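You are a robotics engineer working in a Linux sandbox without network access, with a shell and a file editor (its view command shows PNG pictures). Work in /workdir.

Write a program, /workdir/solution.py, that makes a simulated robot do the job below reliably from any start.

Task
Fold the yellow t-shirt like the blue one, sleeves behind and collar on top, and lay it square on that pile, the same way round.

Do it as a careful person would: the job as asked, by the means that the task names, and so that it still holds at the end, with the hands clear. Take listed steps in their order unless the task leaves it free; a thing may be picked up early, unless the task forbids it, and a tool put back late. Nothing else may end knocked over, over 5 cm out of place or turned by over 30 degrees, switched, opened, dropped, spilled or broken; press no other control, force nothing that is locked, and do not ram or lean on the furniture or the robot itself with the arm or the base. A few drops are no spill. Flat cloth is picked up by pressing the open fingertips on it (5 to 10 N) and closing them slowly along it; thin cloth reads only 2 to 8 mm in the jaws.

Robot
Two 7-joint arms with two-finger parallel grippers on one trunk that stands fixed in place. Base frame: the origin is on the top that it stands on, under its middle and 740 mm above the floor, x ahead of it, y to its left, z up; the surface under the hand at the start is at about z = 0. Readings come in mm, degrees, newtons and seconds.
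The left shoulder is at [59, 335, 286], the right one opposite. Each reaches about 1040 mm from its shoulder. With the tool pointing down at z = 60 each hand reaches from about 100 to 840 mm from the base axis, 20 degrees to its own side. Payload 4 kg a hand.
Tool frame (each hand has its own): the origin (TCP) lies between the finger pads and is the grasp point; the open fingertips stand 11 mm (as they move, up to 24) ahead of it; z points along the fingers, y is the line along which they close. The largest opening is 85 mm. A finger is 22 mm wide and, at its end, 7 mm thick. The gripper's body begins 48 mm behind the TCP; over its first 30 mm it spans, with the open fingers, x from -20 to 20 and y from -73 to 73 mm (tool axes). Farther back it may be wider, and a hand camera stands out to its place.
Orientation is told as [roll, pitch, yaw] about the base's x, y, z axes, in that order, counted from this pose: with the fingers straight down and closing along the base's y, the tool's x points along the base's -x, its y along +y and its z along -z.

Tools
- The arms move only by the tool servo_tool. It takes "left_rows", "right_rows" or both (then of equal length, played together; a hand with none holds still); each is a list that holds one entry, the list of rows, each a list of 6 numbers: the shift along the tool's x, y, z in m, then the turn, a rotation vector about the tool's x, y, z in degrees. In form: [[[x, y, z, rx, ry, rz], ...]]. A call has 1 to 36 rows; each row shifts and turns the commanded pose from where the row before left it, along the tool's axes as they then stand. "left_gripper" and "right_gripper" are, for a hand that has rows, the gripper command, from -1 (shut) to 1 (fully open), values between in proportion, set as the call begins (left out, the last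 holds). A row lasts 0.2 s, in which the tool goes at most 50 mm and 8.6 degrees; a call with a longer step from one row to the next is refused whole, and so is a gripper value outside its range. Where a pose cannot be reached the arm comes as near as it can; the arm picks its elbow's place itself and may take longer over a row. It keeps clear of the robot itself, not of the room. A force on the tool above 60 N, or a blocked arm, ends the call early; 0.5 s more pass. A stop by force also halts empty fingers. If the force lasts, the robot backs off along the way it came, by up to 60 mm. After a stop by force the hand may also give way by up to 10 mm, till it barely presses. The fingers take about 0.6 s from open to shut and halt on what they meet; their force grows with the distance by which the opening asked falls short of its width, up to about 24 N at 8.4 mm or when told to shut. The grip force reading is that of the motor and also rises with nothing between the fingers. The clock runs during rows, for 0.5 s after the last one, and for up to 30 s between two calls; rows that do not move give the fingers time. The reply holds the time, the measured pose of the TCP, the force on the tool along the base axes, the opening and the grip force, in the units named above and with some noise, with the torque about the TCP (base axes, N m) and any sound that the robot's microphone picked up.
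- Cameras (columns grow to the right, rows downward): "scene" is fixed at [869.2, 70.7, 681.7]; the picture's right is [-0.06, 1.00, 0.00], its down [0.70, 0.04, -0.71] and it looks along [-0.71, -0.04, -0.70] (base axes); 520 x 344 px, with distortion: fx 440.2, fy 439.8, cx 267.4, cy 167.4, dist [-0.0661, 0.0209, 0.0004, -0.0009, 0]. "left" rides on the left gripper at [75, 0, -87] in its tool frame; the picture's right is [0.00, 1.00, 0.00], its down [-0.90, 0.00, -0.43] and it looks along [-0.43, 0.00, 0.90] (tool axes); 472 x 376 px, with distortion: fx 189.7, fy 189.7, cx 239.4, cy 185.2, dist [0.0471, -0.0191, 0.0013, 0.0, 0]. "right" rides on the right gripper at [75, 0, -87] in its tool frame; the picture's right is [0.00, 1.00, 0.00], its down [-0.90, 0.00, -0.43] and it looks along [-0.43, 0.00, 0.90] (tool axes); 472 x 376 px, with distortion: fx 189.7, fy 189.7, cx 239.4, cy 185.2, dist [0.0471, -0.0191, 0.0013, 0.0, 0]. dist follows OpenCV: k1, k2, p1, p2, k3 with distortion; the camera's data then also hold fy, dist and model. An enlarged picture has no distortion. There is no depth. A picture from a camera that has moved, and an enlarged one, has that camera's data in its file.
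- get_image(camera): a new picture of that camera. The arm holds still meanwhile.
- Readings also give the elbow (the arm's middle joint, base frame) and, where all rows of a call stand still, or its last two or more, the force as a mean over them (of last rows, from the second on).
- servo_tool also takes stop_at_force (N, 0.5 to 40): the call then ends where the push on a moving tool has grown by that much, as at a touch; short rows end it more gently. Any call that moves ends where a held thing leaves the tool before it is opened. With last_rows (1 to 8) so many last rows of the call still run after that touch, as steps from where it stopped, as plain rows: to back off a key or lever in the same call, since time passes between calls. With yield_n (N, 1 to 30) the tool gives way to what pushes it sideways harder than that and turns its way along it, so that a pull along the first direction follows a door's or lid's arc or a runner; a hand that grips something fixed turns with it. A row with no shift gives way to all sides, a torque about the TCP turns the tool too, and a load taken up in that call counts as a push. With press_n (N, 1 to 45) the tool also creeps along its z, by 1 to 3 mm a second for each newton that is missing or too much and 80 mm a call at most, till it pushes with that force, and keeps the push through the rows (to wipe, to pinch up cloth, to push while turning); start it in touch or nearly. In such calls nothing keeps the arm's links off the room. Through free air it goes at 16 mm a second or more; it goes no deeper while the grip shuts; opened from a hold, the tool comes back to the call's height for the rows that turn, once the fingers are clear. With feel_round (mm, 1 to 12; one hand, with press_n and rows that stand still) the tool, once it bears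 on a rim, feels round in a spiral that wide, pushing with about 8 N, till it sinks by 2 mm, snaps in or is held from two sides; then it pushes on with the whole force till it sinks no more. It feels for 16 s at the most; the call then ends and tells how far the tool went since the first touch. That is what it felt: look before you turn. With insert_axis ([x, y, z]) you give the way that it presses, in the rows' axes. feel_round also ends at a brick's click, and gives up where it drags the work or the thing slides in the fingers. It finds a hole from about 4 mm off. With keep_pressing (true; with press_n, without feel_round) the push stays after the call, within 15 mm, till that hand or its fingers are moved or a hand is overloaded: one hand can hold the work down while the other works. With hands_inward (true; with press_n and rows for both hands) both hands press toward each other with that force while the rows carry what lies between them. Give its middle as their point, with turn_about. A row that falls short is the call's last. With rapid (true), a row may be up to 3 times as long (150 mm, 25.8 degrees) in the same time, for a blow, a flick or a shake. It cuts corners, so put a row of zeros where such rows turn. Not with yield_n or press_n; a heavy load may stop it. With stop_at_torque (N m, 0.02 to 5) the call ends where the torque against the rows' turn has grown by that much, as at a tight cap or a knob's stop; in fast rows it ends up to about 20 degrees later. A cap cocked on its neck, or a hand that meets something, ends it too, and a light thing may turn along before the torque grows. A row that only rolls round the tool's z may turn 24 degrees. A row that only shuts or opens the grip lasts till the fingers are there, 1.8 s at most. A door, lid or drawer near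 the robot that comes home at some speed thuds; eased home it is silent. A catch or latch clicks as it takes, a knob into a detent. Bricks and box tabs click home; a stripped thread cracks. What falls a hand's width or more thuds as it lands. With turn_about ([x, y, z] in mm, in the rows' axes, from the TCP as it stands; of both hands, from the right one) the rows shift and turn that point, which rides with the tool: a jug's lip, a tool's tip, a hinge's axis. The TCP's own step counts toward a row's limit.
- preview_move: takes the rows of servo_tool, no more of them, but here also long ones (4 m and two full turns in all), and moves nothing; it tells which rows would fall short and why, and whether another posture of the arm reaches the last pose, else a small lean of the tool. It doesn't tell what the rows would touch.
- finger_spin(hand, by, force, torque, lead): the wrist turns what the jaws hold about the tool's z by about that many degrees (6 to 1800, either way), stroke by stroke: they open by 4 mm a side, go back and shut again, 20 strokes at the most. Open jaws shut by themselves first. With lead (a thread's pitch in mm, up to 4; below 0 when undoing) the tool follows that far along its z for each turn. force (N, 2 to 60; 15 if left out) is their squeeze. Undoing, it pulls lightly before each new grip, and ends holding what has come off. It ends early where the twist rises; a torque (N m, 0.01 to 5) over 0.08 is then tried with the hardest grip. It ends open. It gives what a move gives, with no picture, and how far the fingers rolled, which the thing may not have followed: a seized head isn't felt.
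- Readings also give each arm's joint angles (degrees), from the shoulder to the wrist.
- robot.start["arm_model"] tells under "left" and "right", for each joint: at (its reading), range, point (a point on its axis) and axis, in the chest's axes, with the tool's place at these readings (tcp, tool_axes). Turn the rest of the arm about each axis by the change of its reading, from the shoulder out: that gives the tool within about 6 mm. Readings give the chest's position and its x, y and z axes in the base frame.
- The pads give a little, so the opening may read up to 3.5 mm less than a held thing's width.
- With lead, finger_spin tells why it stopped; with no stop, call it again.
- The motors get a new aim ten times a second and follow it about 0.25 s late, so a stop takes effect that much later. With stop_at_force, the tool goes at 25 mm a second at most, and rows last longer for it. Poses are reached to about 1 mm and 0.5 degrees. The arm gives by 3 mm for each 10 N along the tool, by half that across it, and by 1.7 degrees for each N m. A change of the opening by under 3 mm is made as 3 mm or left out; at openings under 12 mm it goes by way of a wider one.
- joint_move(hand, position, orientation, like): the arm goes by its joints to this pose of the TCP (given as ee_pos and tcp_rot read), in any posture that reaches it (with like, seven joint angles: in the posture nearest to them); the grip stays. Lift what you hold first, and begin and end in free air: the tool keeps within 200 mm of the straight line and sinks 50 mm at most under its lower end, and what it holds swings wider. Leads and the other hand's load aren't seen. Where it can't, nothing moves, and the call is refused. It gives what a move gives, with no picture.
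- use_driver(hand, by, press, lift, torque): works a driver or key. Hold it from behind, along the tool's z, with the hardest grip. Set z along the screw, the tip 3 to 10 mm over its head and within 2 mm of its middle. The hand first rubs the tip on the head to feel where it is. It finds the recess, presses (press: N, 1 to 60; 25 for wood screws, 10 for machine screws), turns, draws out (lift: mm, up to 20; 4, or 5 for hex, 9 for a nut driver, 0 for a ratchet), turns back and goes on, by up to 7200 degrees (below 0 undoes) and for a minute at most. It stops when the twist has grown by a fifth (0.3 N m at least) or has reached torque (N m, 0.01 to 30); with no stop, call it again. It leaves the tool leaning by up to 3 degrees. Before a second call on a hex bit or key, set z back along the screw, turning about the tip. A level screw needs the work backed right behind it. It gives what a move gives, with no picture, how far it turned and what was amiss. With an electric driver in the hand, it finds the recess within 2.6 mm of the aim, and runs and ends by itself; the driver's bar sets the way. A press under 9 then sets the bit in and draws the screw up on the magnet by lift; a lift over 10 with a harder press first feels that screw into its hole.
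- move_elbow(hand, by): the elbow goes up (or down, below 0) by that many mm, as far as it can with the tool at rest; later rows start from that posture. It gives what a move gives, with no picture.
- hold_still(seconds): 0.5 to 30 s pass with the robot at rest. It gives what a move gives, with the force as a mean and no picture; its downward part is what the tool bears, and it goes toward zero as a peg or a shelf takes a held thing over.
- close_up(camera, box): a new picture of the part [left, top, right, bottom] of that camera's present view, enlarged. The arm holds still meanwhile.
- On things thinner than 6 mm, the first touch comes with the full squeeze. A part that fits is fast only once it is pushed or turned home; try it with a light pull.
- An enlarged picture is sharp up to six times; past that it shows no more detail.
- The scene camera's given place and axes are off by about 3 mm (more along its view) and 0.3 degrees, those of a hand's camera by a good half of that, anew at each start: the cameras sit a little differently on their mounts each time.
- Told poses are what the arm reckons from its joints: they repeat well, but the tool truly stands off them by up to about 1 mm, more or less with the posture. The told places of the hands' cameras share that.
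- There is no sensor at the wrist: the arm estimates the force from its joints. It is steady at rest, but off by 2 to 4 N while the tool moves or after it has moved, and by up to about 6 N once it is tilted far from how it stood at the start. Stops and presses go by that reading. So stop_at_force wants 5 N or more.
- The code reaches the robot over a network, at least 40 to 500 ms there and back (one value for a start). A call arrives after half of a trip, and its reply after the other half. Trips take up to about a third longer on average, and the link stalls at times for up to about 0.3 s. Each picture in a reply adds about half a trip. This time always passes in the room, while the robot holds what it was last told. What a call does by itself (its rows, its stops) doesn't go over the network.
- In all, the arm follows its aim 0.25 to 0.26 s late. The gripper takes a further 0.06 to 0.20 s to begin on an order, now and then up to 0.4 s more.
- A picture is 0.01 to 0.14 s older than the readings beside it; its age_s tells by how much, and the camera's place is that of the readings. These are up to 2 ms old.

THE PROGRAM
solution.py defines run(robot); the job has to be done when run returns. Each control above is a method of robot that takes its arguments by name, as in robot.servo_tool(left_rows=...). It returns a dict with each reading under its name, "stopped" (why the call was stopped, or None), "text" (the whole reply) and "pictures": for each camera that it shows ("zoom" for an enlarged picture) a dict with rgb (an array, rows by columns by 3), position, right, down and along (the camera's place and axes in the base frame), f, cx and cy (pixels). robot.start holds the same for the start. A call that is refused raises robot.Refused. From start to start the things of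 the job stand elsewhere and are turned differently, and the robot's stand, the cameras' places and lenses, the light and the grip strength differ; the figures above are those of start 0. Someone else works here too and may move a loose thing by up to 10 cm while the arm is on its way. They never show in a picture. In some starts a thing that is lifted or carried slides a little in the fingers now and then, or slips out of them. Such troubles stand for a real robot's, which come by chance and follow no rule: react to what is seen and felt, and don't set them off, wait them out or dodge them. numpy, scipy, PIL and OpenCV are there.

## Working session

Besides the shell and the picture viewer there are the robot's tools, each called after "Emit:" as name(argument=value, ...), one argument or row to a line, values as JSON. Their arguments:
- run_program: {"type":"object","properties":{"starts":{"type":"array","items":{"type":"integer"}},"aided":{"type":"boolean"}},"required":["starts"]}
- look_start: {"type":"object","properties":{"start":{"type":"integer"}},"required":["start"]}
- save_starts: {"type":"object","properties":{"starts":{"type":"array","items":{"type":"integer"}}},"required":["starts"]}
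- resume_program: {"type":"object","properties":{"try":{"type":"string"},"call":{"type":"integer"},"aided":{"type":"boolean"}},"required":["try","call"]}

Start 0 reads:
clock: 0.0
left_ee_pos: [491.5, 231.1, 263.6]
left_tcp_rot: [-0.1, 0.0, 0.0]
left_ft_force: [0.0, 0.0, 0.0]
left_moment: [0.0, 0.0, 0.0]
left_width: 85.1
left_grasp_force: 0.1
left_joint angles: [-16.0, 26.4, -43.3, 88.3, 18.5, 72.7, 150.1]
left_elbow: [233.9, 387.0, 665.0]
right_ee_pos: [436.6, -145.0, 322.9]
right_tcp_rot: [0.0, 0.0, -0.1]
right_ft_force: [0.0, 0.0, 0.0]
right_moment: [0.0, 0.0, 0.0]
right_width: 85.1
right_grasp_force: 0.1
right_joint angles: [-3.0, 19.9, -41.4, 84.5, 13.2, 80.5, 141.1]
right_elbow: [198.9, -344.1, 683.1]
chest position: [0.1, -0.0, 285.8]
chest axes: [[1.0, -0.0004, 0.0], [0.0004, 1.0, 0.0], [0.0, 0.0, 1.0]]
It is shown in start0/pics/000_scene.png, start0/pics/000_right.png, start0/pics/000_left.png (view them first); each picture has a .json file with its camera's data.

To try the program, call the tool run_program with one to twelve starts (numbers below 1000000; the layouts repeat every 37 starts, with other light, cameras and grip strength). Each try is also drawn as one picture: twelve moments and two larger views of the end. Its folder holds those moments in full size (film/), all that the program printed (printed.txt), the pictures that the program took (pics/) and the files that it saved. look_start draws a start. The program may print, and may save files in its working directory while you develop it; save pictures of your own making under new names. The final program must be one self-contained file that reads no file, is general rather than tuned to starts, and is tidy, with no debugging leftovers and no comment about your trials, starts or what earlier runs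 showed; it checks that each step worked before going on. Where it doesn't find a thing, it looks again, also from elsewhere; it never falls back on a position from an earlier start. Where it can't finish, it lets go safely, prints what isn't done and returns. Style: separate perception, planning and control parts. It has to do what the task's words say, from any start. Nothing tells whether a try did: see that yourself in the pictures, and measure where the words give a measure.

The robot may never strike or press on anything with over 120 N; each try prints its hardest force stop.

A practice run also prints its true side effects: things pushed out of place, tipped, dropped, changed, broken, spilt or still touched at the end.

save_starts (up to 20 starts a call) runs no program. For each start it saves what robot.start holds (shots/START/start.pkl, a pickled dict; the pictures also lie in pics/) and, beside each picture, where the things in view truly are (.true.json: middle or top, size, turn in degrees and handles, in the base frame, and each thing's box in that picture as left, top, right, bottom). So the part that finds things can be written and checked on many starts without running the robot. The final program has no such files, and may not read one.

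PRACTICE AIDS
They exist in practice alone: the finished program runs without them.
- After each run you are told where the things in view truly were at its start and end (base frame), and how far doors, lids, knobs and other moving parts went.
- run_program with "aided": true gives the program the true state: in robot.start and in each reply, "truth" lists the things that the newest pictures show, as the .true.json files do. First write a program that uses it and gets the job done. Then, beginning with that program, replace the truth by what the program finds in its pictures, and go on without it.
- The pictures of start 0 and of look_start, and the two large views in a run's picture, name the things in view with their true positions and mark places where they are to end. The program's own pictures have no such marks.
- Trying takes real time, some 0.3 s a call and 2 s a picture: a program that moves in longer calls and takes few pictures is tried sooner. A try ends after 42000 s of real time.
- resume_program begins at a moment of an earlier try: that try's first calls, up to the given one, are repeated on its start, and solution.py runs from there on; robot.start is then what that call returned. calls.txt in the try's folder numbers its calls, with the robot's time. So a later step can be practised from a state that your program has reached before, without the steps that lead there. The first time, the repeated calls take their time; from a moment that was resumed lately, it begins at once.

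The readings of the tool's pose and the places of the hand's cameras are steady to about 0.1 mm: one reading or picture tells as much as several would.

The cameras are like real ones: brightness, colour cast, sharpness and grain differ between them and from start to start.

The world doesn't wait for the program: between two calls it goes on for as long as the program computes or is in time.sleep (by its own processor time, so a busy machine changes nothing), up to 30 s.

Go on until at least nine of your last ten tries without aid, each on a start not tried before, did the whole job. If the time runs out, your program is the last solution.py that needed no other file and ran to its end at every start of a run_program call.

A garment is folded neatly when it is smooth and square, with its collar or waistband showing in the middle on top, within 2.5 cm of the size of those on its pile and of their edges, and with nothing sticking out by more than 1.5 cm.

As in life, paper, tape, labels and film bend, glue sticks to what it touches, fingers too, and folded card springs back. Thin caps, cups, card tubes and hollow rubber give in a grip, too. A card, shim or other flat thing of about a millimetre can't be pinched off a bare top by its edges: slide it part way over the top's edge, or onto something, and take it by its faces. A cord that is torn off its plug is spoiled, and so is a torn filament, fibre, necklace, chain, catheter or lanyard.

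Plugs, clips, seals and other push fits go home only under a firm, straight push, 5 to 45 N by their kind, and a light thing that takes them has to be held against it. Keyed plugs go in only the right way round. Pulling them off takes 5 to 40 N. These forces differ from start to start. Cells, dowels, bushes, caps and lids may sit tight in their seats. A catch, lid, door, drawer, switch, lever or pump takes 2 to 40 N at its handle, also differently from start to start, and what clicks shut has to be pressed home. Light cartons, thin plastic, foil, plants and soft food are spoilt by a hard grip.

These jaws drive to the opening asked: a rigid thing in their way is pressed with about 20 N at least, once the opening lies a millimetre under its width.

```bash
cd /workdir; ls -laR . | head -50; cat start0/pics/*.json; nproc; free -g; python3 -c "import cv2, scipy, numpy; print(cv2.__version__, scipy.__version__, numpy.__version__)"
```

```text
.:
total 16
drwxr-xr-x  4 agent agent 4096 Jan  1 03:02 .
drwxr-xr-x 22 root  root  4096 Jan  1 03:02 ..
drwxr-xr-x  2 agent agent 4096 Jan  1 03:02 pics
drwxr-xr-x  3 agent agent 4096 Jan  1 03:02 start0

./pics:
total 8
drwxr-xr-x 2 agent agent 4096 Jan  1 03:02 .
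drwxr-xr-x 4 agent agent 4096 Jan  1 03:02 ..

./start0:
total 12
drwxr-xr-x 3 agent agent 4096 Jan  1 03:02 .
drwxr-xr-x 4 agent agent 4096 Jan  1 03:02 ..
drwxr-xr-x 2 agent agent 4096 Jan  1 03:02 pics

./start0/pics:
total 656
drwxr-xr-x 2 agent agent   4096 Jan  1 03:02 .
drwxr-xr-x 3 agent agent   4096 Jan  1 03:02 ..
-rw-r--r-- 1 agent agent    268 Jan  1  1970 000_left.json
-rw-r--r-- 1 agent agent 203536 Jan  1  1970 000_left.png
-rw-r--r-- 1 agent agent    263 Jan  1  1970 000_right.json
-rw-r--r-- 1 agent agent 208471 Jan  1  1970 000_right.png
-rw-r--r-- 1 agent agent    273 Jan  1  1970 000_scene.json
-rw-r--r-- 1 agent agent 235654 Jan  1  1970 000_scene.png
{"position": [416.0, 231.4, 350.8], "right": [0.0002, 1.0, -0.0014], "down": [0.9032, 0.0004, 0.4292], "along": [0.4292, -0.0013, -0.9032], "f": 189.7, "cx": 239.4, "cy": 185.2, "fy": 189.7, "dist": [0.0471, -0.0191, 0.0013, 0.0, 0], "model": "radial", "age_s": 0.039}{"position": [360.5, -145.8, 411.0], "right": [0.0008, 1.0, -0.0], "down": [0.9029, -0.0007, 0.43], "along": [0.43, -0.0004, -0.9029], "f": 189.7, "cx": 239.4, "cy": 185.2, "fy": 189.7, "dist": [0.0471, -0.0191, 0.0013, 0.0, 0], "model": "radial", "age_s": 0.034}{"position": [869.2, 70.7, 681.7], "right": [-0.0614, 0.9981, 0.0], "down": [0.7021, 0.0432, -0.7107], "along": [-0.7094, -0.0437, -0.7035], "f": 440.2, "cx": 267.4, "cy": 167.4, "fy": 439.8, "dist": [-0.0661, 0.0209, 0.0004, -0.0009, 0], "model": "radial", "age_s": 0.038}2
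               total        used        free      shared  buff/cache   available
Mem:               3           0           3           0           0           3
Swap:              0           0           0
4.12.0 1.16.1 2.3.5
```

View /workdir/start0/pics/000_scene.png

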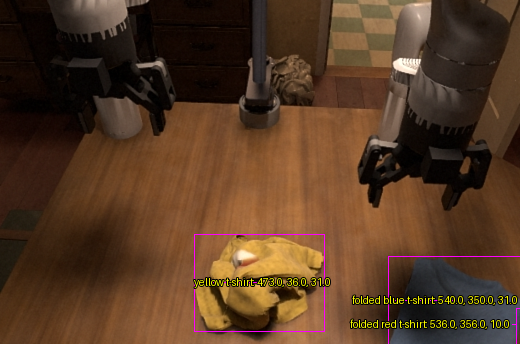

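View /workdir/start0/pics/000_left.png

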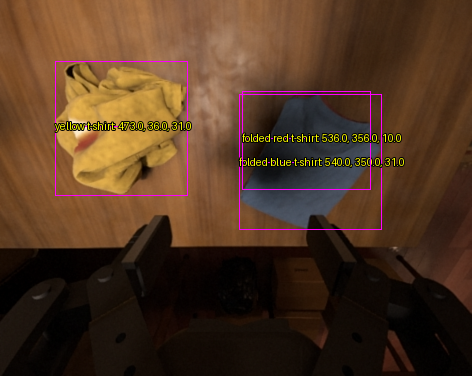

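View /workdir/start0/pics/000_right.png

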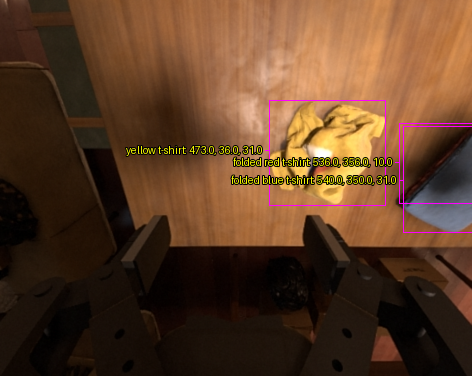

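Emit:
save_starts(
  starts=[0,1,2,3,4,5,6,7,8,9,10,11,12,13,14,15,16,17,18,19],
)

```text
shots/0: start.pkl, pics/000_scene.true.json, pics/000_right.true.json, pics/000_left.true.json
shots/1: start.pkl, pics/000_scene.true.json, pics/000_right.true.json, pics/000_left.true.json
shots/2: start.pkl, pics/000_scene.true.json, pics/000_right.true.json, pics/000_left.true.json
shots/3: start.pkl, pics/000_scene.true.json, pics/000_right.true.json, pics/000_left.true.json
shots/4: start.pkl, pics/000_scene.true.json, pics/000_right.true.json, pics/000_left.true.json
shots/5: start.pkl, pics/000_scene.true.json, pics/000_right.true.json, pics/000_left.true.json
shots/6: start.pkl, pics/000_scene.true.json, pics/000_right.true.json, pics/000_left.true.json
shots/7: start.pkl, pics/000_scene.true.json, pics/000_right.true.json, pics/000_left.true.json
shots/8: start.pkl, pics/000_scene.true.json, pics/000_right.true.json, pics/000_left.true.json
shots/9: start.pkl, pics/000_scene.true.json, pics/000_right.true.json, pics/000_left.true.json
shots/10: start.pkl, pics/000_scene.true.json, pics/000_right.true.json, pics/000_left.true.json
shots/11: start.pkl, pics/000_scene.true.json, pics/000_right.true.json, pics/000_left.true.json
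shots/12: start.pkl, pics/000_scene.true.json, pics/000_right.true.json, pics/000_left.true.json
shots/13: start.pkl, pics/000_scene.true.json, pics/000_right.true.json, pics/000_left.true.json
shots/14: start.pkl, pics/000_scene.true.json, pics/000_right.true.json, pics/000_left.true.json
shots/15: start.pkl, pics/000_scene.true.json, pics/000_right.true.json, pics/000_left.true.json
shots/16: start.pkl, pics/000_scene.true.json, pics/000_right.true.json, pics/000_left.true.json
shots/17: start.pkl, pics/000_scene.true.json, pics/000_right.true.json, pics/000_left.true.json
shots/18: start.pkl, pics/000_scene.true.json, pics/000_right.true.json, pics/000_left.true.json
shots/19: start.pkl, pics/000_scene.true.json, pics/000_right.true.json, pics/000_left.true.json
```

Emit:
look_start(
  start=1,
)

```text
clock: 0.0
left_ee_pos: [459.8, -0.4, 367.8]
left_tcp_rot: [0.0, 0.0, 0.0]
left_ft_force: [0.0, 0.0, 0.0]
left_moment: [0.0, 0.0, 0.0]
left_width: 85.1
left_grasp_force: 0.1
left_joint angles: [38.0, 29.3, -2.9, 56.4, 1.4, 94.4, 139.6]
left_elbow: [225.0, 208.0, 652.9]
right_ee_pos: [408.6, -624.0, 270.6]
right_tcp_rot: [0.0, 0.0, 0.0]
right_ft_force: [0.0, 0.0, 0.0]
right_moment: [0.0, 0.0, 0.0]
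right_width: 85.1
right_grasp_force: 0.1
right_joint angles: [-31.4, 21.9, 12.9, 86.3, -5.0, 72.4, -135.1]
right_elbow: [191.9, -417.1, 676.1]
chest position: [-0.1, 0.3, 285.8]
chest axes: [[1.0, 0.0, 0.0], [0.0, 1.0, 0.0], [0.0, 0.0, 1.0]]
pictures: runs/002_start1/pics/000_scene.png, runs/002_start1/pics/000_right.png, runs/002_start1/pics/000_left.png
```

Emit:
save_starts(
  starts=[20,21,22,23,24,25,26,27,28,29,30,31,32,33,34,35,36],
)

```text
shots/20: start.pkl, pics/000_scene.true.json, pics/000_right.true.json, pics/000_left.true.json
shots/21: start.pkl, pics/000_scene.true.json, pics/000_right.true.json, pics/000_left.true.json
shots/22: start.pkl, pics/000_scene.true.json, pics/000_right.true.json, pics/000_left.true.json
shots/23: start.pkl, pics/000_scene.true.json, pics/000_right.true.json, pics/000_left.true.json
shots/24: start.pkl, pics/000_scene.true.json, pics/000_right.true.json, pics/000_left.true.json
shots/25: start.pkl, pics/000_scene.true.json, pics/000_right.true.json, pics/000_left.true.json
shots/26: start.pkl, pics/000_scene.true.json, pics/000_right.true.json, pics/000_left.true.json
shots/27: start.pkl, pics/000_scene.true.json, pics/000_right.true.json, pics/000_left.true.json
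shots/28: start.pkl, pics/000_scene.true.json, pics/000_right.true.json, pics/000_left.true.json
shots/29: start.pkl, pics/000_scene.true.json, pics/000_right.true.json, pics/000_left.true.json
shots/30: start.pkl, pics/000_scene.true.json, pics/000_right.true.json, pics/000_left.true.json
shots/31: start.pkl, pics/000_scene.true.json, pics/000_right.true.json, pics/000_left.true.json
shots/32: start.pkl, pics/000_scene.true.json, pics/000_right.true.json, pics/000_left.true.json
shots/33: start.pkl, pics/000_scene.true.json, pics/000_right.true.json, pics/000_left.true.json
shots/34: start.pkl, pics/000_scene.true.json, pics/000_right.true.json, pics/000_left.true.json
shots/35: start.pkl, pics/000_scene.true.json, pics/000_right.true.json, pics/000_left.true.json
shots/36: start.pkl, pics/000_scene.true.json, pics/000_right.true.json, pics/000_left.true.json
```

```bash
cd /workdir; ls; ls shots/0 shots/0/pics; cat shots/0/pics/*.true.json; python3 -c "
import pickle
d=pickle.load(open('shots/0/start.pkl','rb'))
for k,v in d.items():
    if k=='pictures':
        for c,p in v.items(): print(c,{a:(b.shape if a=='rgb' else b) for a,b in p.items()})
    else: print(k,repr(v))
"; pip list 2>/dev/null; which gcc g++ cc clang
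```

```text
pics
runs
shots
start0
shots/0:
pics
start.pkl

shots/0/pics:
000_left.json
000_left.png
000_left.true.json
000_right.json
000_right.png
000_right.true.json
000_scene.json
000_scene.png
000_scene.true.json
{"time_s": 0.0, "things": [{"name": "yellow t-shirt", "centre": [473.0, 36.0, 31.0], "corners": [[537.0, -59.0, 7.0], [563.0, 46.0, 74.0], [408.0, 147.0, 2.0], [382.0, -21.0, 11.0]], "top_z": 104.0, "own_corners": [[505.0, 40.0, 2.0], [478.0, 53.0, 1.0], [419.0, 128.0, 1.0], [476.0, -69.0, 2.0]], "lies_open": 0.21, "neck": [427.0, 11.0, 2.0], "box": [55, 61, 187, 195]}, {"name": "folded blue t-shirt", "centre": [540.0, 350.0, 31.0], "size": [189.0, 229.0, 21.0], "yaw": 64.0, "tilt": 0, "foot_top_z": [21.0, 42.0], "box": [239, 94, 381, 229]}, {"name": "folded red t-shirt", "centre": [536.0, 356.0, 10.0], "size": [189.0, 229.0, 21.0], "yaw": 61.0, "tilt": 0, "foot_top_z": [-2.0, 22.0], "box": [242, 91, 370, 189]}]}{"time_s": 0.0, "things": [{"name": "yellow t-shirt", "centre": [473.0, 36.0, 31.0], "corners": [[537.0, -59.0, 7.0], [563.0, 46.0, 74.0], [408.0, 147.0, 2.0], [382.0, -21.0, 11.0]], "top_z": 104.0, "own_corners": [[505.0, 40.0, 2.0], [478.0, 53.0, 1.0], [419.0, 128.0, 1.0], [476.0, -69.0, 2.0]], "lies_open": 0.21, "neck": [427.0, 11.0, 2.0], "box": [269, 100, 385, 205]}, {"name": "folded blue t-shirt", "centre": [540.0, 350.0, 31.0], "size": [189.0, 229.0, 21.0], "yaw": 64.0, "tilt": 0, "foot_top_z": [21.0, 42.0], "box": [403, 126, 489, 232]}, {"name": "folded red t-shirt", "centre": [536.0, 356.0, 10.0], "size": [189.0, 229.0, 21.0], "yaw": 61.0, "tilt": 0, "foot_top_z": [-2.0, 22.0], "box": [399, 123, 489, 203]}]}{"time_s": 0.0, "things": [{"name": "yellow t-shirt", "centre": [473.0, 36.0, 31.0], "corners": [[537.0, -59.0, 7.0], [563.0, 46.0, 74.0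], [408.0, 147.0, 2.0], [382.0, -21.0, 11.0]], "top_z": 104.0, "own_corners": [[505.0, 40.0, 2.0], [478.0, 53.0, 1.0], [419.0, 128.0, 1.0], [476.0, -69.0, 2.0]], "lies_open": 0.21, "neck": [427.0, 11.0, 2.0], "box": [194, 234, 324, 331]}, {"name": "folded blue t-shirt", "centre": [540.0, 350.0, 31.0], "size": [189.0, 229.0, 21.0], "yaw": 64.0, "tilt": 0, "foot_top_z": [21.0, 42.0], "box": [388, 256, 523, 349]}, {"name": "folded red t-shirt", "centre": [536.0, 356.0, 10.0], "size": [189.0, 229.0, 21.0], "yaw": 61.0, "tilt": 0, "foot_top_z": [-2.0, 22.0], "box": [516, 308, 523, 345]}]}stopped None
text 'clock: 0.0\nleft_ee_pos: [491.5, 231.1, 263.6]\nleft_tcp_rot: [-0.1, 0.0, 0.0]\nleft_ft_force: [0.0, 0.0, 0.0]\nleft_moment: [0.0, 0.0, 0.0]\nleft_width: 85.1\nleft_grasp_force: 0.1\nleft_joint angles: [-16.0, 26.4, -43.3, 88.3, 18.5, 72.7, 150.1]\nleft_elbow: [233.9, 387.0, 665.0]\nright_ee_pos: [436.6, -145.0, 322.9]\nright_tcp_rot: [0.0, 0.0, -0.1]\nright_ft_force: [0.0, 0.0, 0.0]\nright_moment: [0.0, 0.0, 0.0]\nright_width: 85.1\nright_grasp_force: 0.1\nright_joint angles: [-3.0, 19.9, -41.4, 84.5, 13.2, 80.5, 141.1]\nright_elbow: [198.9, -344.1, 683.1]\nchest position: [0.1, -0.0, 285.8]\nchest axes: [[1.0, -0.0004, 0.0], [0.0004, 1.0, 0.0], [0.0, 0.0, 1.0]]'
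clock 0.0
left_ee_pos [491.5, 231.1, 263.6]
left_tcp_rot [-0.1, 0.0, 0.0]
left_ft_force [0.0, 0.0, 0.0]
left_moment [0.0, 0.0, 0.0]
left_width 85.1
left_grasp_force 0.1
left_joint angles [-16.0, 26.4, -43.3, 88.3, 18.5, 72.7, 150.1]
left_elbow [233.9, 387.0, 665.0]
right_ee_pos [436.6, -145.0, 322.9]
right_tcp_rot [0.0, 0.0, -0.1]
right_ft_force [0.0, 0.0, 0.0]
right_moment [0.0, 0.0, 0.0]
right_width 85.1
right_grasp_force 0.1
right_joint angles [-3.0, 19.9, -41.4, 84.5, 13.2, 80.5, 141.1]
right_elbow [198.9, -344.1, 683.1]
chest position [0.1, -0.0, 285.8]
chest axes [[1.0, -0.0004, 0.0], [0.0004, 1.0, 0.0], [0.0, 0.0, 1.0]]
scene {'position': array([869.2,  70.7, 681.7]), 'right': array([-0.0614,  0.9981,  0.    ]), 'down': array([ 0.7021,  0.0432, -0.7107]), 'along': array([-0.7094, -0.0437, -0.7035]), 'f': 440.2, 'cx': 267.4, 'cy': 167.4, 'fy': 439.8, 'dist': array([-0.0661,  0.0209,  0.0004, -0.0009,  0.    ]), 'model': 'radial', 'age_s': 0.038, 'rgb': (344, 520, 3)}
right {'position': array([ 360.5, -145.8,  411. ]), 'right': array([ 8.e-04,  1.e+00, -0.e+00]), 'down': array([ 9.029e-01, -7.000e-04,  4.300e-01]), 'along': array([ 4.300e-01, -4.000e-04, -9.029e-01]), 'f': 189.7, 'cx': 239.4, 'cy': 185.2, 'fy': 189.7, 'dist': array([ 0.0471, -0.0191,  0.0013,  0.    ,  0.    ]), 'model': 'radial', 'age_s': 0.034, 'rgb': (376, 472, 3)}
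left {'position': array([416. , 231.4, 350.8]), 'right': array([ 2.0e-04,  1.0e+00, -1.4e-03]), 'down': array([9.032e-01, 4.000e-04, 4.292e-01]), 'along': array([ 0.4292, -0.0013, -0.9032]), 'f': 189.7, 'cx': 239.4, 'cy': 185.2, 'fy': 189.7, 'dist': array([ 0.0471, -0.0191,  0.0013,  0.    ,  0.    ]), 'model': 'radial', 'age_s': 0.039, 'rgb': (376, 472, 3)}
arm_model {'left': {'at': [-15.97, 26.36, -43.27, 88.35, 18.52, 72.67, 150.13], 'range': [[-175.0, 175.0], [-126.0, 126.0], [-175.0, 175.0], [2.0, 145.0], [-175.0, 175.0], [-117.0, 117.0], [-175.0, 175.0]], 'point': [[60.0, 330.0, -128.3], [58.5, 335.2, 0.0], [146.6, 367.0, 188.5], [233.9, 387.2, 379.0], [404.0, 282.5, 318.9], [491.6, 231.9, 287.4], [491.4, 231.5, 120.0]], 'axis': [[0.0, 0.0, -1.0], [-0.2751, 0.9614, 0.0], [0.4269, 0.1222, 0.896], [0.3901, 0.869, -0.3044], [0.8278, -0.4758, -0.2974], [0.498, 0.8672, -0.0012], [-0.0002, -0.0013, -1.0]], 'slides': [False, False, False, False, False, False, False], 'tcp': [491.4, 231.3, -22.1], 'tool_axes': [[-1.0, -0.0001, 0.0002], [-0.0001, 1.0, -0.0013], [-0.0002, -0.0013, -1.0]]}, 'right': {'at': [-3.04, 19.94, -41.4, 84.52, 13.22, 80.48, 141.14], 'range': [[-175.0, 175.0], [-126.0, 126.0], [-175.0, 175.0], [2.0, 145.0], [-175.0, 175.0], [-117.0, 117.0], [-175.0, 175.0]], 'point': [[60.0, -330.0, -128.3], [59.7, -335.4, 0.0], [131.0, -345.5, 197.8], [199.0, -344.4, 397.0], [355.4, -210.5, 364.1], [436.7, -144.8, 346.6], [436.7, -144.7, 179.1]], 'axis': [[0.0, 0.0, 1.0], [0.0531, 0.9986, 0.0], [-0.3406, 0.0181, -0.94], [-0.581, 0.782, 0.2256], [-0.7684, -0.6184, 0.1649], [-0.627, 0.779, 0.0], [-0.0003, -0.0003, 1.0]], 'slides': [False, False, False, False, False, False, False], 'tcp': [436.7, -144.6, 37.1], 'tool_axes': [[-1.0, 0.0006, -0.0003], [0.0006, 1.0, 0.0003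], [0.0003, 0.0003, -1.0]]}}which: no gcc in (/usr/local/sbin:/usr/local/bin:/usr/sbin:/usr/bin:/sbin:/bin)
which: no g++ in (/usr/local/sbin:/usr/local/bin:/usr/sbin:/usr/bin:/sbin:/bin)
which: no cc in (/usr/local/sbin:/usr/local/bin:/usr/sbin:/usr/bin:/sbin:/bin)
which: no clang in (/usr/local/sbin:/usr/local/bin:/usr/sbin:/usr/bin:/sbin:/bin)
```

View /workdir/tmp/sc0.png

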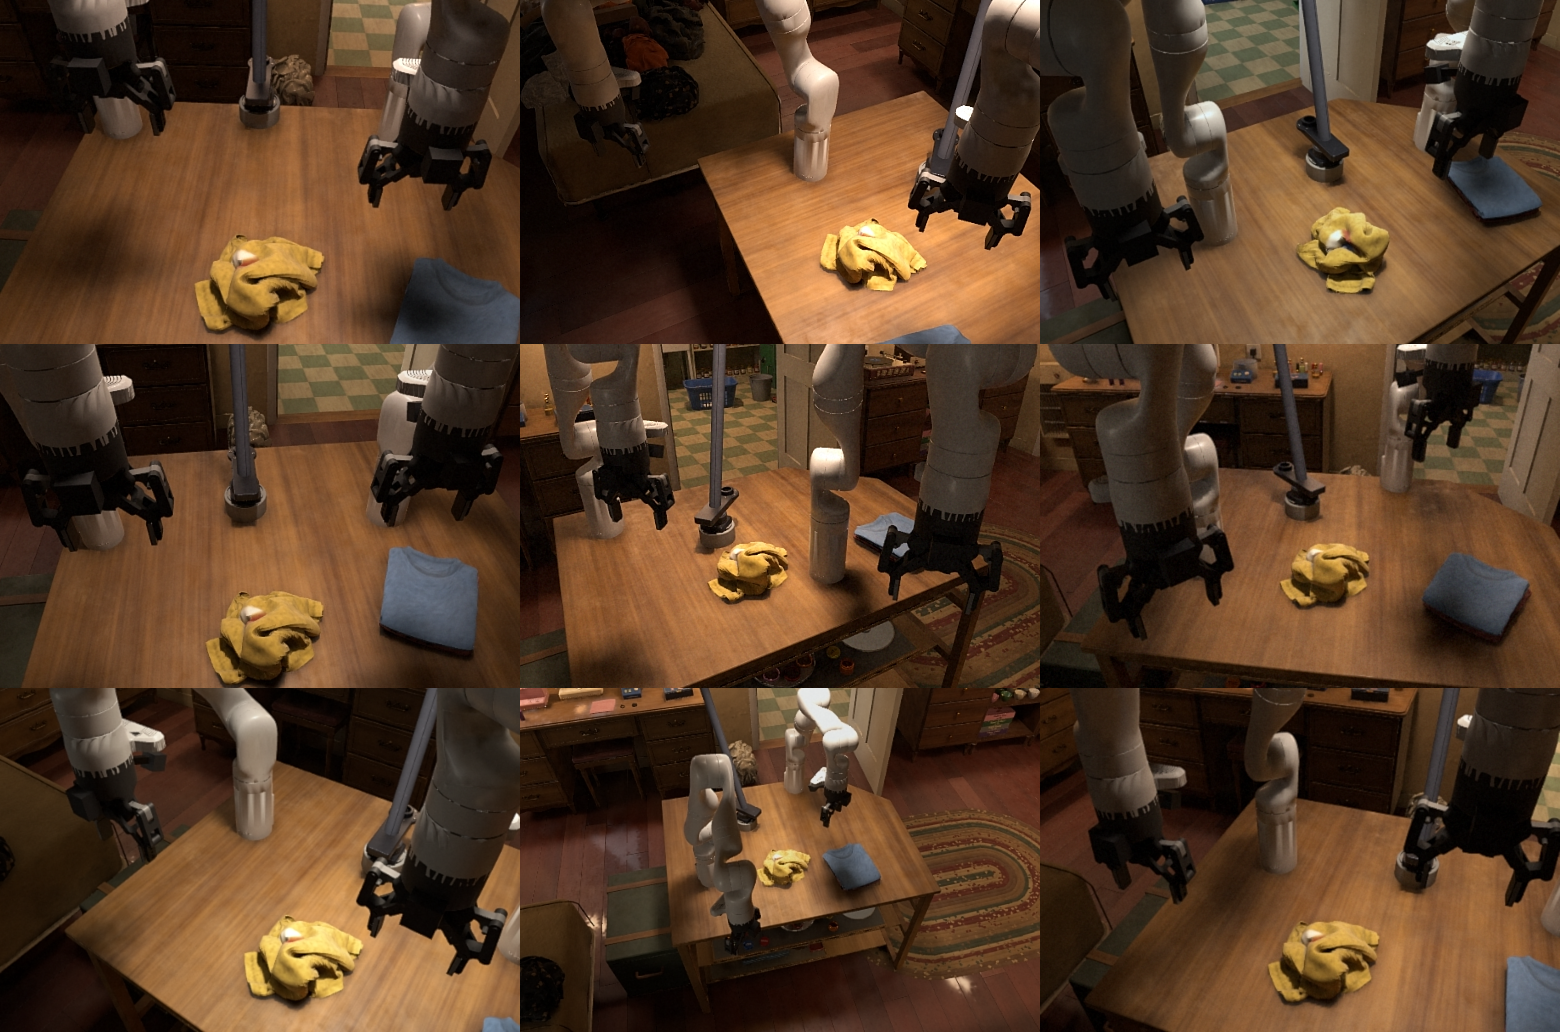

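View /workdir/tmp/sc1.png

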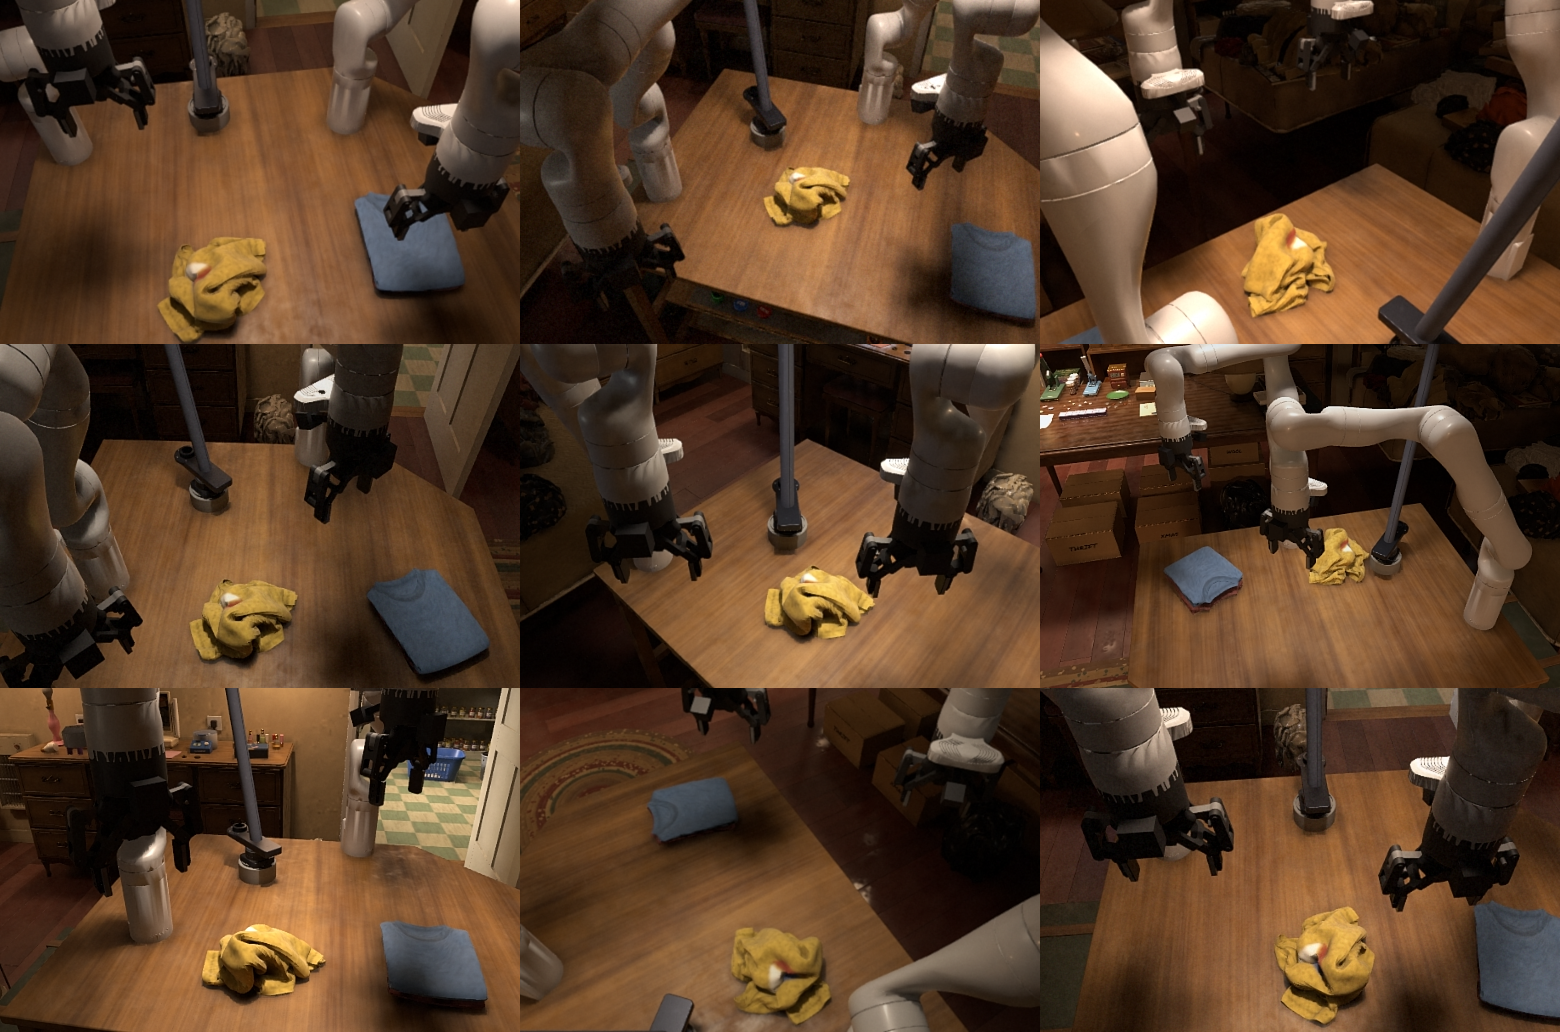

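View /workdir/tmp/sc2.png

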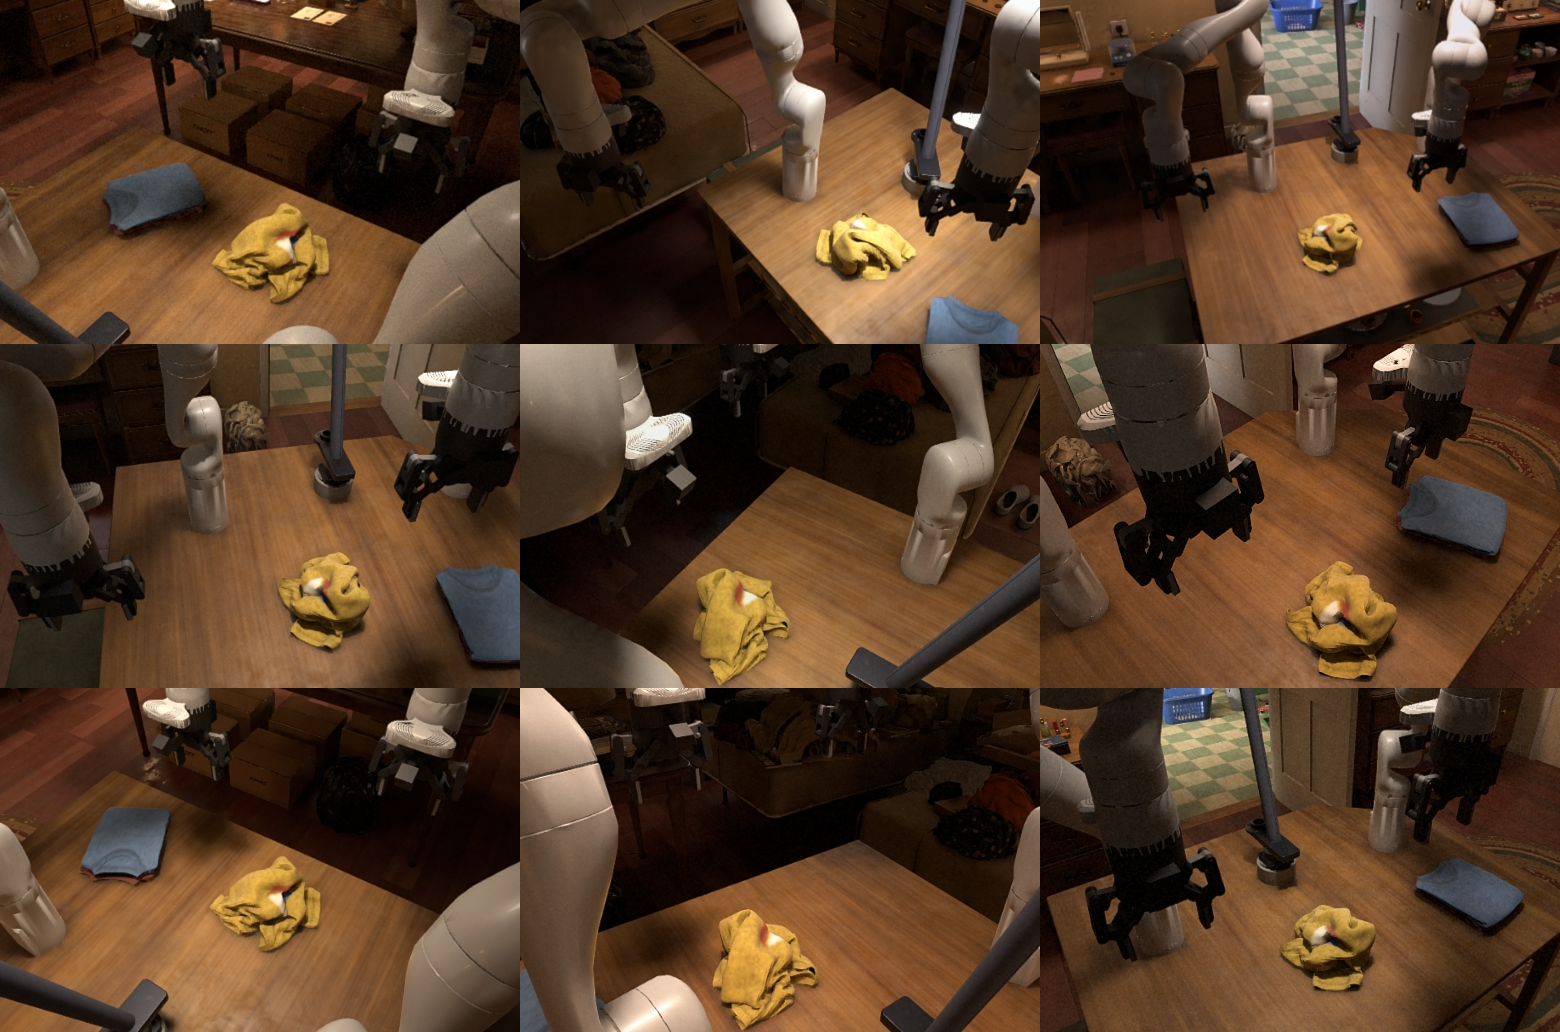

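View /workdir/tmp/sc3.png

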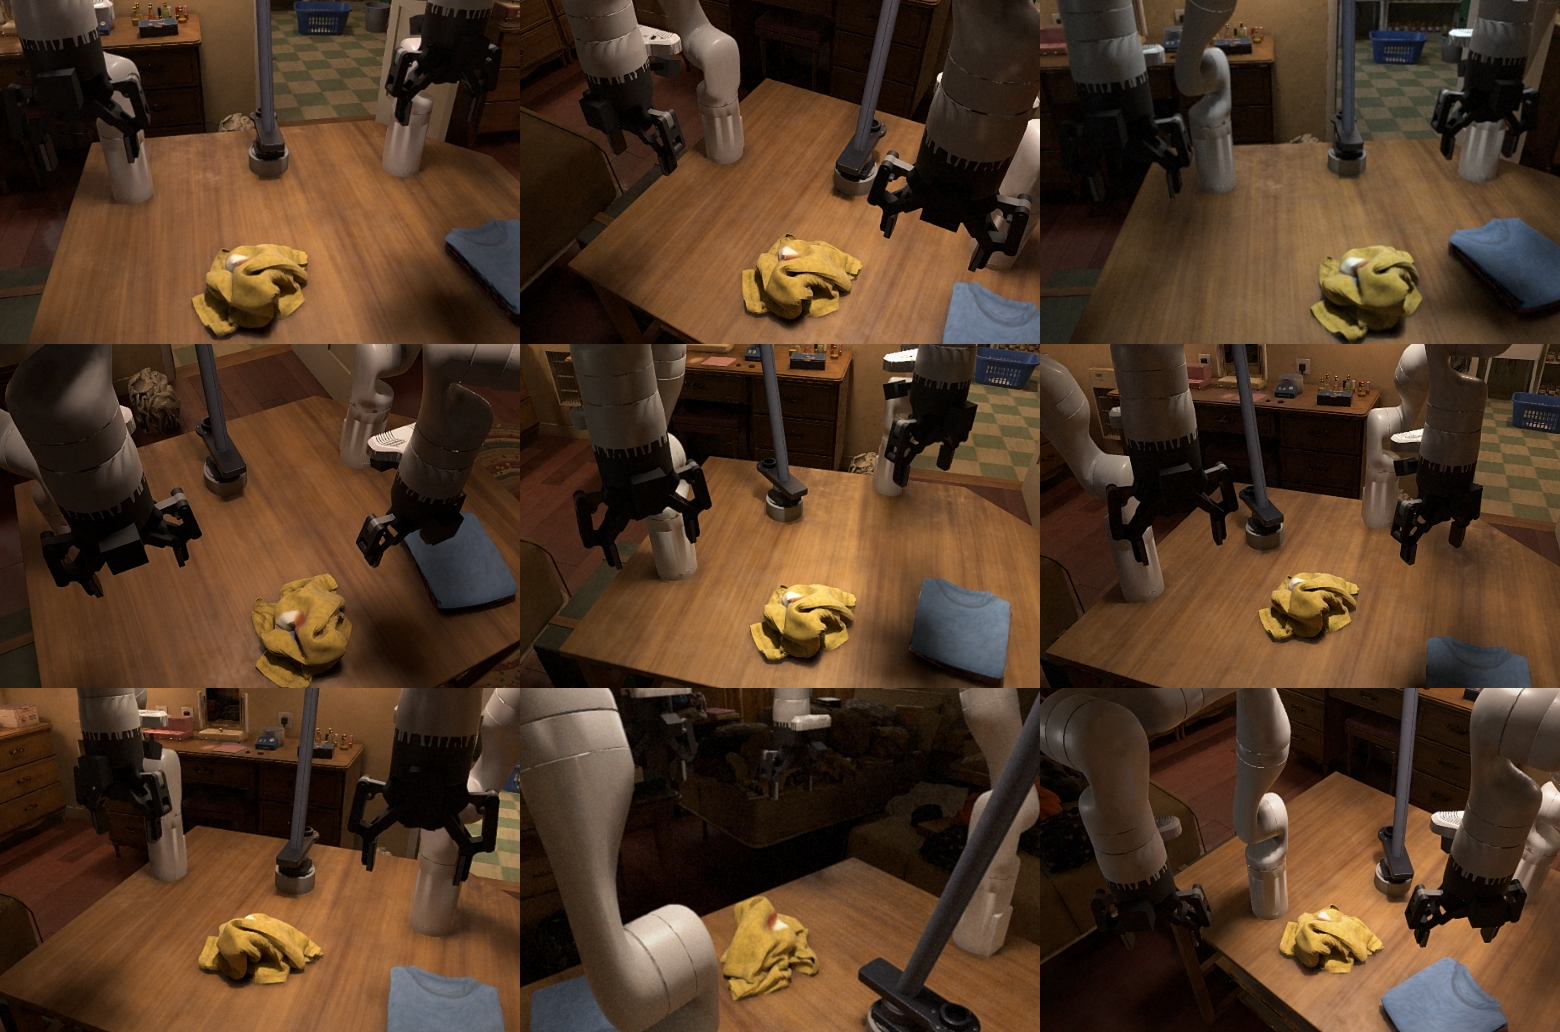

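```bash
cd /workdir; cat > dev/base.py <<'E'
import time, json, pickle
import numpy as np, cv2
from scipy.spatial.transform import Rotation as Rot, Slerp
from PIL import Image
R0=np.diag([-1.,1.,-1.])
def rpy2R(r): return Rot.from_euler('xyz',r,degrees=True).as_matrix()@R0
def R2rpy(R): return Rot.from_matrix(R@R0.T).as_euler('xyz',degrees=True)
def down(yaw=0,pitch=0,roll=0): return rpy2R([roll,pitch,yaw])
class Bot:
    def __init__(s,robot):
        s.r=robot; s.last=robot.start; s.n=0
        s.cmd={h:s.pose(h) for h in('left','right')}
    def pose(s,h): return np.array(s.last[h+'_ee_pos'],float),rpy2R(s.last[h+'_tcp_rot'])
    def call(s,name,**k):
        t=time.time(); o=getattr(s.r,name)(**k); s.n+=1
        if 'left_ee_pos' in o: s.last=o
        print('#',s.n,name,'%.1fs'%(time.time()-t),'clock',o.get('clock'),'stop',o.get('stopped'),'pics',list(o.get('pictures',{})),[ (h[0],o.get(h+'_ee_pos'),o.get(h+'_tcp_rot'),o.get(h+'_ft_force'),o.get(h+'_width')) for h in('left','right') if h+'_rows' in k or k.get('hand')==h])
        return o
    def rows(s,h,poses):
        p,R=s.cmd[h]; out=[]
        for q,Q in poses:
            out.append([*(R.T@(q-p)/1000),*Rot.from_matrix(R.T@Q).as_rotvec(degrees=True)]); p,R=q,Q
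        return [[float(v) for v in r] for r in out]
    def move(s,left=None,right=None,step=45,turn=8,grip={},n=None,**k):
        T={h:t for h,t in(('left',left),('right',right)) if t is not None}
        T={h:(np.array(t[0],float),t[1] if t[1] is not None else s.cmd[h][1]) for h,t in T.items()}
        N=n or 1
        for h,(q,Q) in T.items():
            p,R=s.cmd[h]; N=max(N,int(np.ceil(np.linalg.norm(q-p)/step)),int(np.ceil(np.degrees(Rot.from_matrix(R.T@Q).magnitude())/turn)))
        P={}
        for h,(q,Q) in T.items():
            p,R=s.cmd[h]; rv=Rot.from_matrix(R.T@Q).as_rotvec()
            P[h]=[(p+(q-p)*(i+1)/N,R@Rot.from_rotvec(rv*(i+1)/N).as_matrix()) for i in range(N)]
        return s.path(P,grip,**k)
    def path(s,P,grip={},**k):
        N=len(next(iter(P.values())))
        for a in range(0,N,36):
            kw=dict(k)
            for h in P:
                kw[h+'_rows']=[s.rows(h,P[h][a:a+36])]
                if h in grip: kw[h+'_gripper']=grip[h]
            o=s.call('servo_tool',**kw)
            for h in P:
                s.cmd[h]=P[h][a:a+36][-1]
                if o['stopped'] or 'press_n' in k or np.linalg.norm(s.cmd[h][0]-s.pose(h)[0])>8: s.cmd[h]=s.pose(h)
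            if o['stopped']: break
        return o
    def pic(s,c,name=None):
        o=s.call('get_image',camera=c); p=o['pictures'][c]; p['truth']=o.get('truth')
        if name: pickle.dump(p,open(name+'.pkl','wb'))
        return p
    def zoom(s,c,box,name=None):
        o=s.call('close_up',camera=c,box=[int(v) for v in box]); p=o['pictures']['zoom']
        if name: pickle.dump(p,open(name+'.pkl','wb'))
        return p
def thing(truth,n): return next((t for t in truth if n in t['name']),None)
E
cat > dev/e1.py <<'E'
def run(robot):
    b=Bot(robot)
    print(robot.start.get('truth'))
    o=b.move(left=([480,350,260],down(0,25)),right=([430,-30,260],down(0,25)))
    print(o['text']); print(o.keys())
    p=b.pic('left','l1'); p=b.pic('right','r1')
    z=b.zoom('left',[100,20,380,243],'lz'); print({k:(v.shape if k=='rgb' else v) for k,v in z.items()})
    b.zoom('right',[180,40,440,247],'rz')
    b.zoom('scene',[180,220,350,340],'sz')
    o=b.call('hold_still',seconds=2); print(o['text'])
    o=b.call('preview_move',left_rows=[[[0,0,-0.5,0,0,0]]]); print(o)
E
cat dev/base.py dev/e1.py > solution.py
```

```text
(no output)
```

Emit:
run_program(
  starts=[0],
  aided=true,
)

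```text
start 0: the program ran to its end; ended at 6 s after 8 calls; force stops 0; side effects: none; picture: runs/004_start0/film.png
truly, at the start (base frame, mm): yellow t-shirt middle [473.0, 36.0, 31.0], its own corners (two of the hem, then the upper outer ends) [[505.0, 40.0, 2.0], [478.0, 53.0, 1.0], [419.0, 128.0, 1.0], [476.0, -69.0, 2.0]], the middle of its top edge [427.0, 11.0, 2.0], 21% lying open; folded blue t-shirt middle [540.0, 350.0, 31.0], turned 64.0 degrees; folded red t-shirt middle [536.0, 356.0, 10.0], turned 61.0 degrees
truly, at the end (base frame, mm): yellow t-shirt middle [473.0, 36.0, 31.0], its own corners (two of the hem, then the upper outer ends) [[505.0, 40.0, 2.0], [478.0, 53.0, 1.0], [419.0, 128.0, 1.0], [476.0, -69.0, 2.0]], the middle of its top edge [427.0, 11.0, 2.0], 21% lying open; folded blue t-shirt middle [540.0, 350.0, 31.0], turned 64.0 degrees; folded red t-shirt middle [536.0, 356.0, 10.0], turned 61.0 degrees
t the tool's z of", 'chest position', 'chest axes', 'truth', 'pictures'])
# 2 get_image 0.5s clock None stop None pics ['left'] []
# 3 get_image 0.4s clock None stop None pics ['right'] []
# 4 close_up 0.3s clock None stop None pics ['zoom'] []
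{'position': array([447.9, 349.8, 370.7]), 'right': array([-1.5e-03,  1.0e+00, -8.0e-04]), 'down': array([1.    , 0.0015, 0.0087]), 'along': array([ 8.7e-03, -8.0e-04, -1.0e+00]), 'f': 325.5, 'cx': 234.9, 'cy': 277.5, 'age_s': 0.032, 'rgb': (376, 472, 3)}
# 5 close_up 0.3s clock None stop None pics ['zoom'] []
# 6 close_up 0.4s clock None stop None pics ['zoom'] []
# 7 hold_still 1.5s clock 5.6 stop None pics [] []
clock: 5.6
left_ee_pos: [479.8, 349.6, 260.1]
left_tcp_rot: [0.0, 24.9, 0.1]
left_ft_force: [1.1, -2.1, -1.0]
left_mean force: [1.06, -2.12, -1.01]
left_moment: [0.26, 0.11, -0.15]
left_width: 85.1
left_grasp_force: 0.1
left_joint angles: [-21.4, 41.6, -38.9, 68.6, 18.6, 102.1, 164.6]
left_elbow: [315.0, 436.9, 603.1]
right_ee_pos: [430.3, -30.0, 260.7]
right_tcp_rot: [0.0, 25.0, 0.3]
right_ft_force: [-1.2, 0.7, 1.1]
right_mean force: [-1.25, 0.67, 1.11]
right_moment: [-0.07, -0.28, 0.06]
right_width: 85.1
right_grasp_force: 0.1
right_joint angles: [13.9, 46.4, -39.7, 59.4, 9.4, 99.6, 132.3]
right_elbow: [355.0, -264.0, 578.9]
chest position: [0.1, -0.0, 285.8]
chest axes: [[1.0, 0.0, 0.0], [0.0, 1.0, 0.0], [0.0, 0.0, 1.0]]
# 8 preview_move 0.3s clock None stop None pics [] [('l', None, None, None, None)]
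{'stopped': None, 'text': 'left hand would fall short: row 1 (row 1: joint 6, 7 at its end (1 is at the shoulder); short by 415.0 mm and 0.0 degrees; no clear posture reaches the last pose from here)', 'left hand would fall short': 'row 1 (row 1: joint 6, 7 at its end (1 is at the shoulder); short by 415.0 mm and 0.0 degrees; no clear posture reaches the last pose from here)', 'truth': [{'name': 'yellow t-shirt', 'centre': [473.0, 36.0, 31.0], 'corners': [[537.0, -59.0, 7.0], [563.0, 46.0, 74.0], [408.0, 147.0, 2.0], [382.0, -21.0, 11.0]], 'top_z': 104.0, 'own_corners': [[505.0, 40.0, 2.0], [478.0, 53.0, 1.0], [419.0, 128.0, 1.0], [476.0, -69.0, 2.0]], 'lies_open': 0.21, 'neck': [427.0, 11.0, 2.0]}, {'name': 'folded blue t-shirt', 'centre': [540.0, 350.0, 31.0], 'size': [189.0, 229.0, 21.0], 'yaw': 64.0, 'tilt': 0, 'foot_top_z': [21.0, 42.0]}, {'name': 'folded red t-shirt', 'centre': [536.0, 356.0, 10.0], 'size': [189.0, 229.0, 21.0], 'yaw': 61.0, 'tilt': 0, 'foot_top_z': [-2.0, 22.0]}], 'pictures': {}}
```

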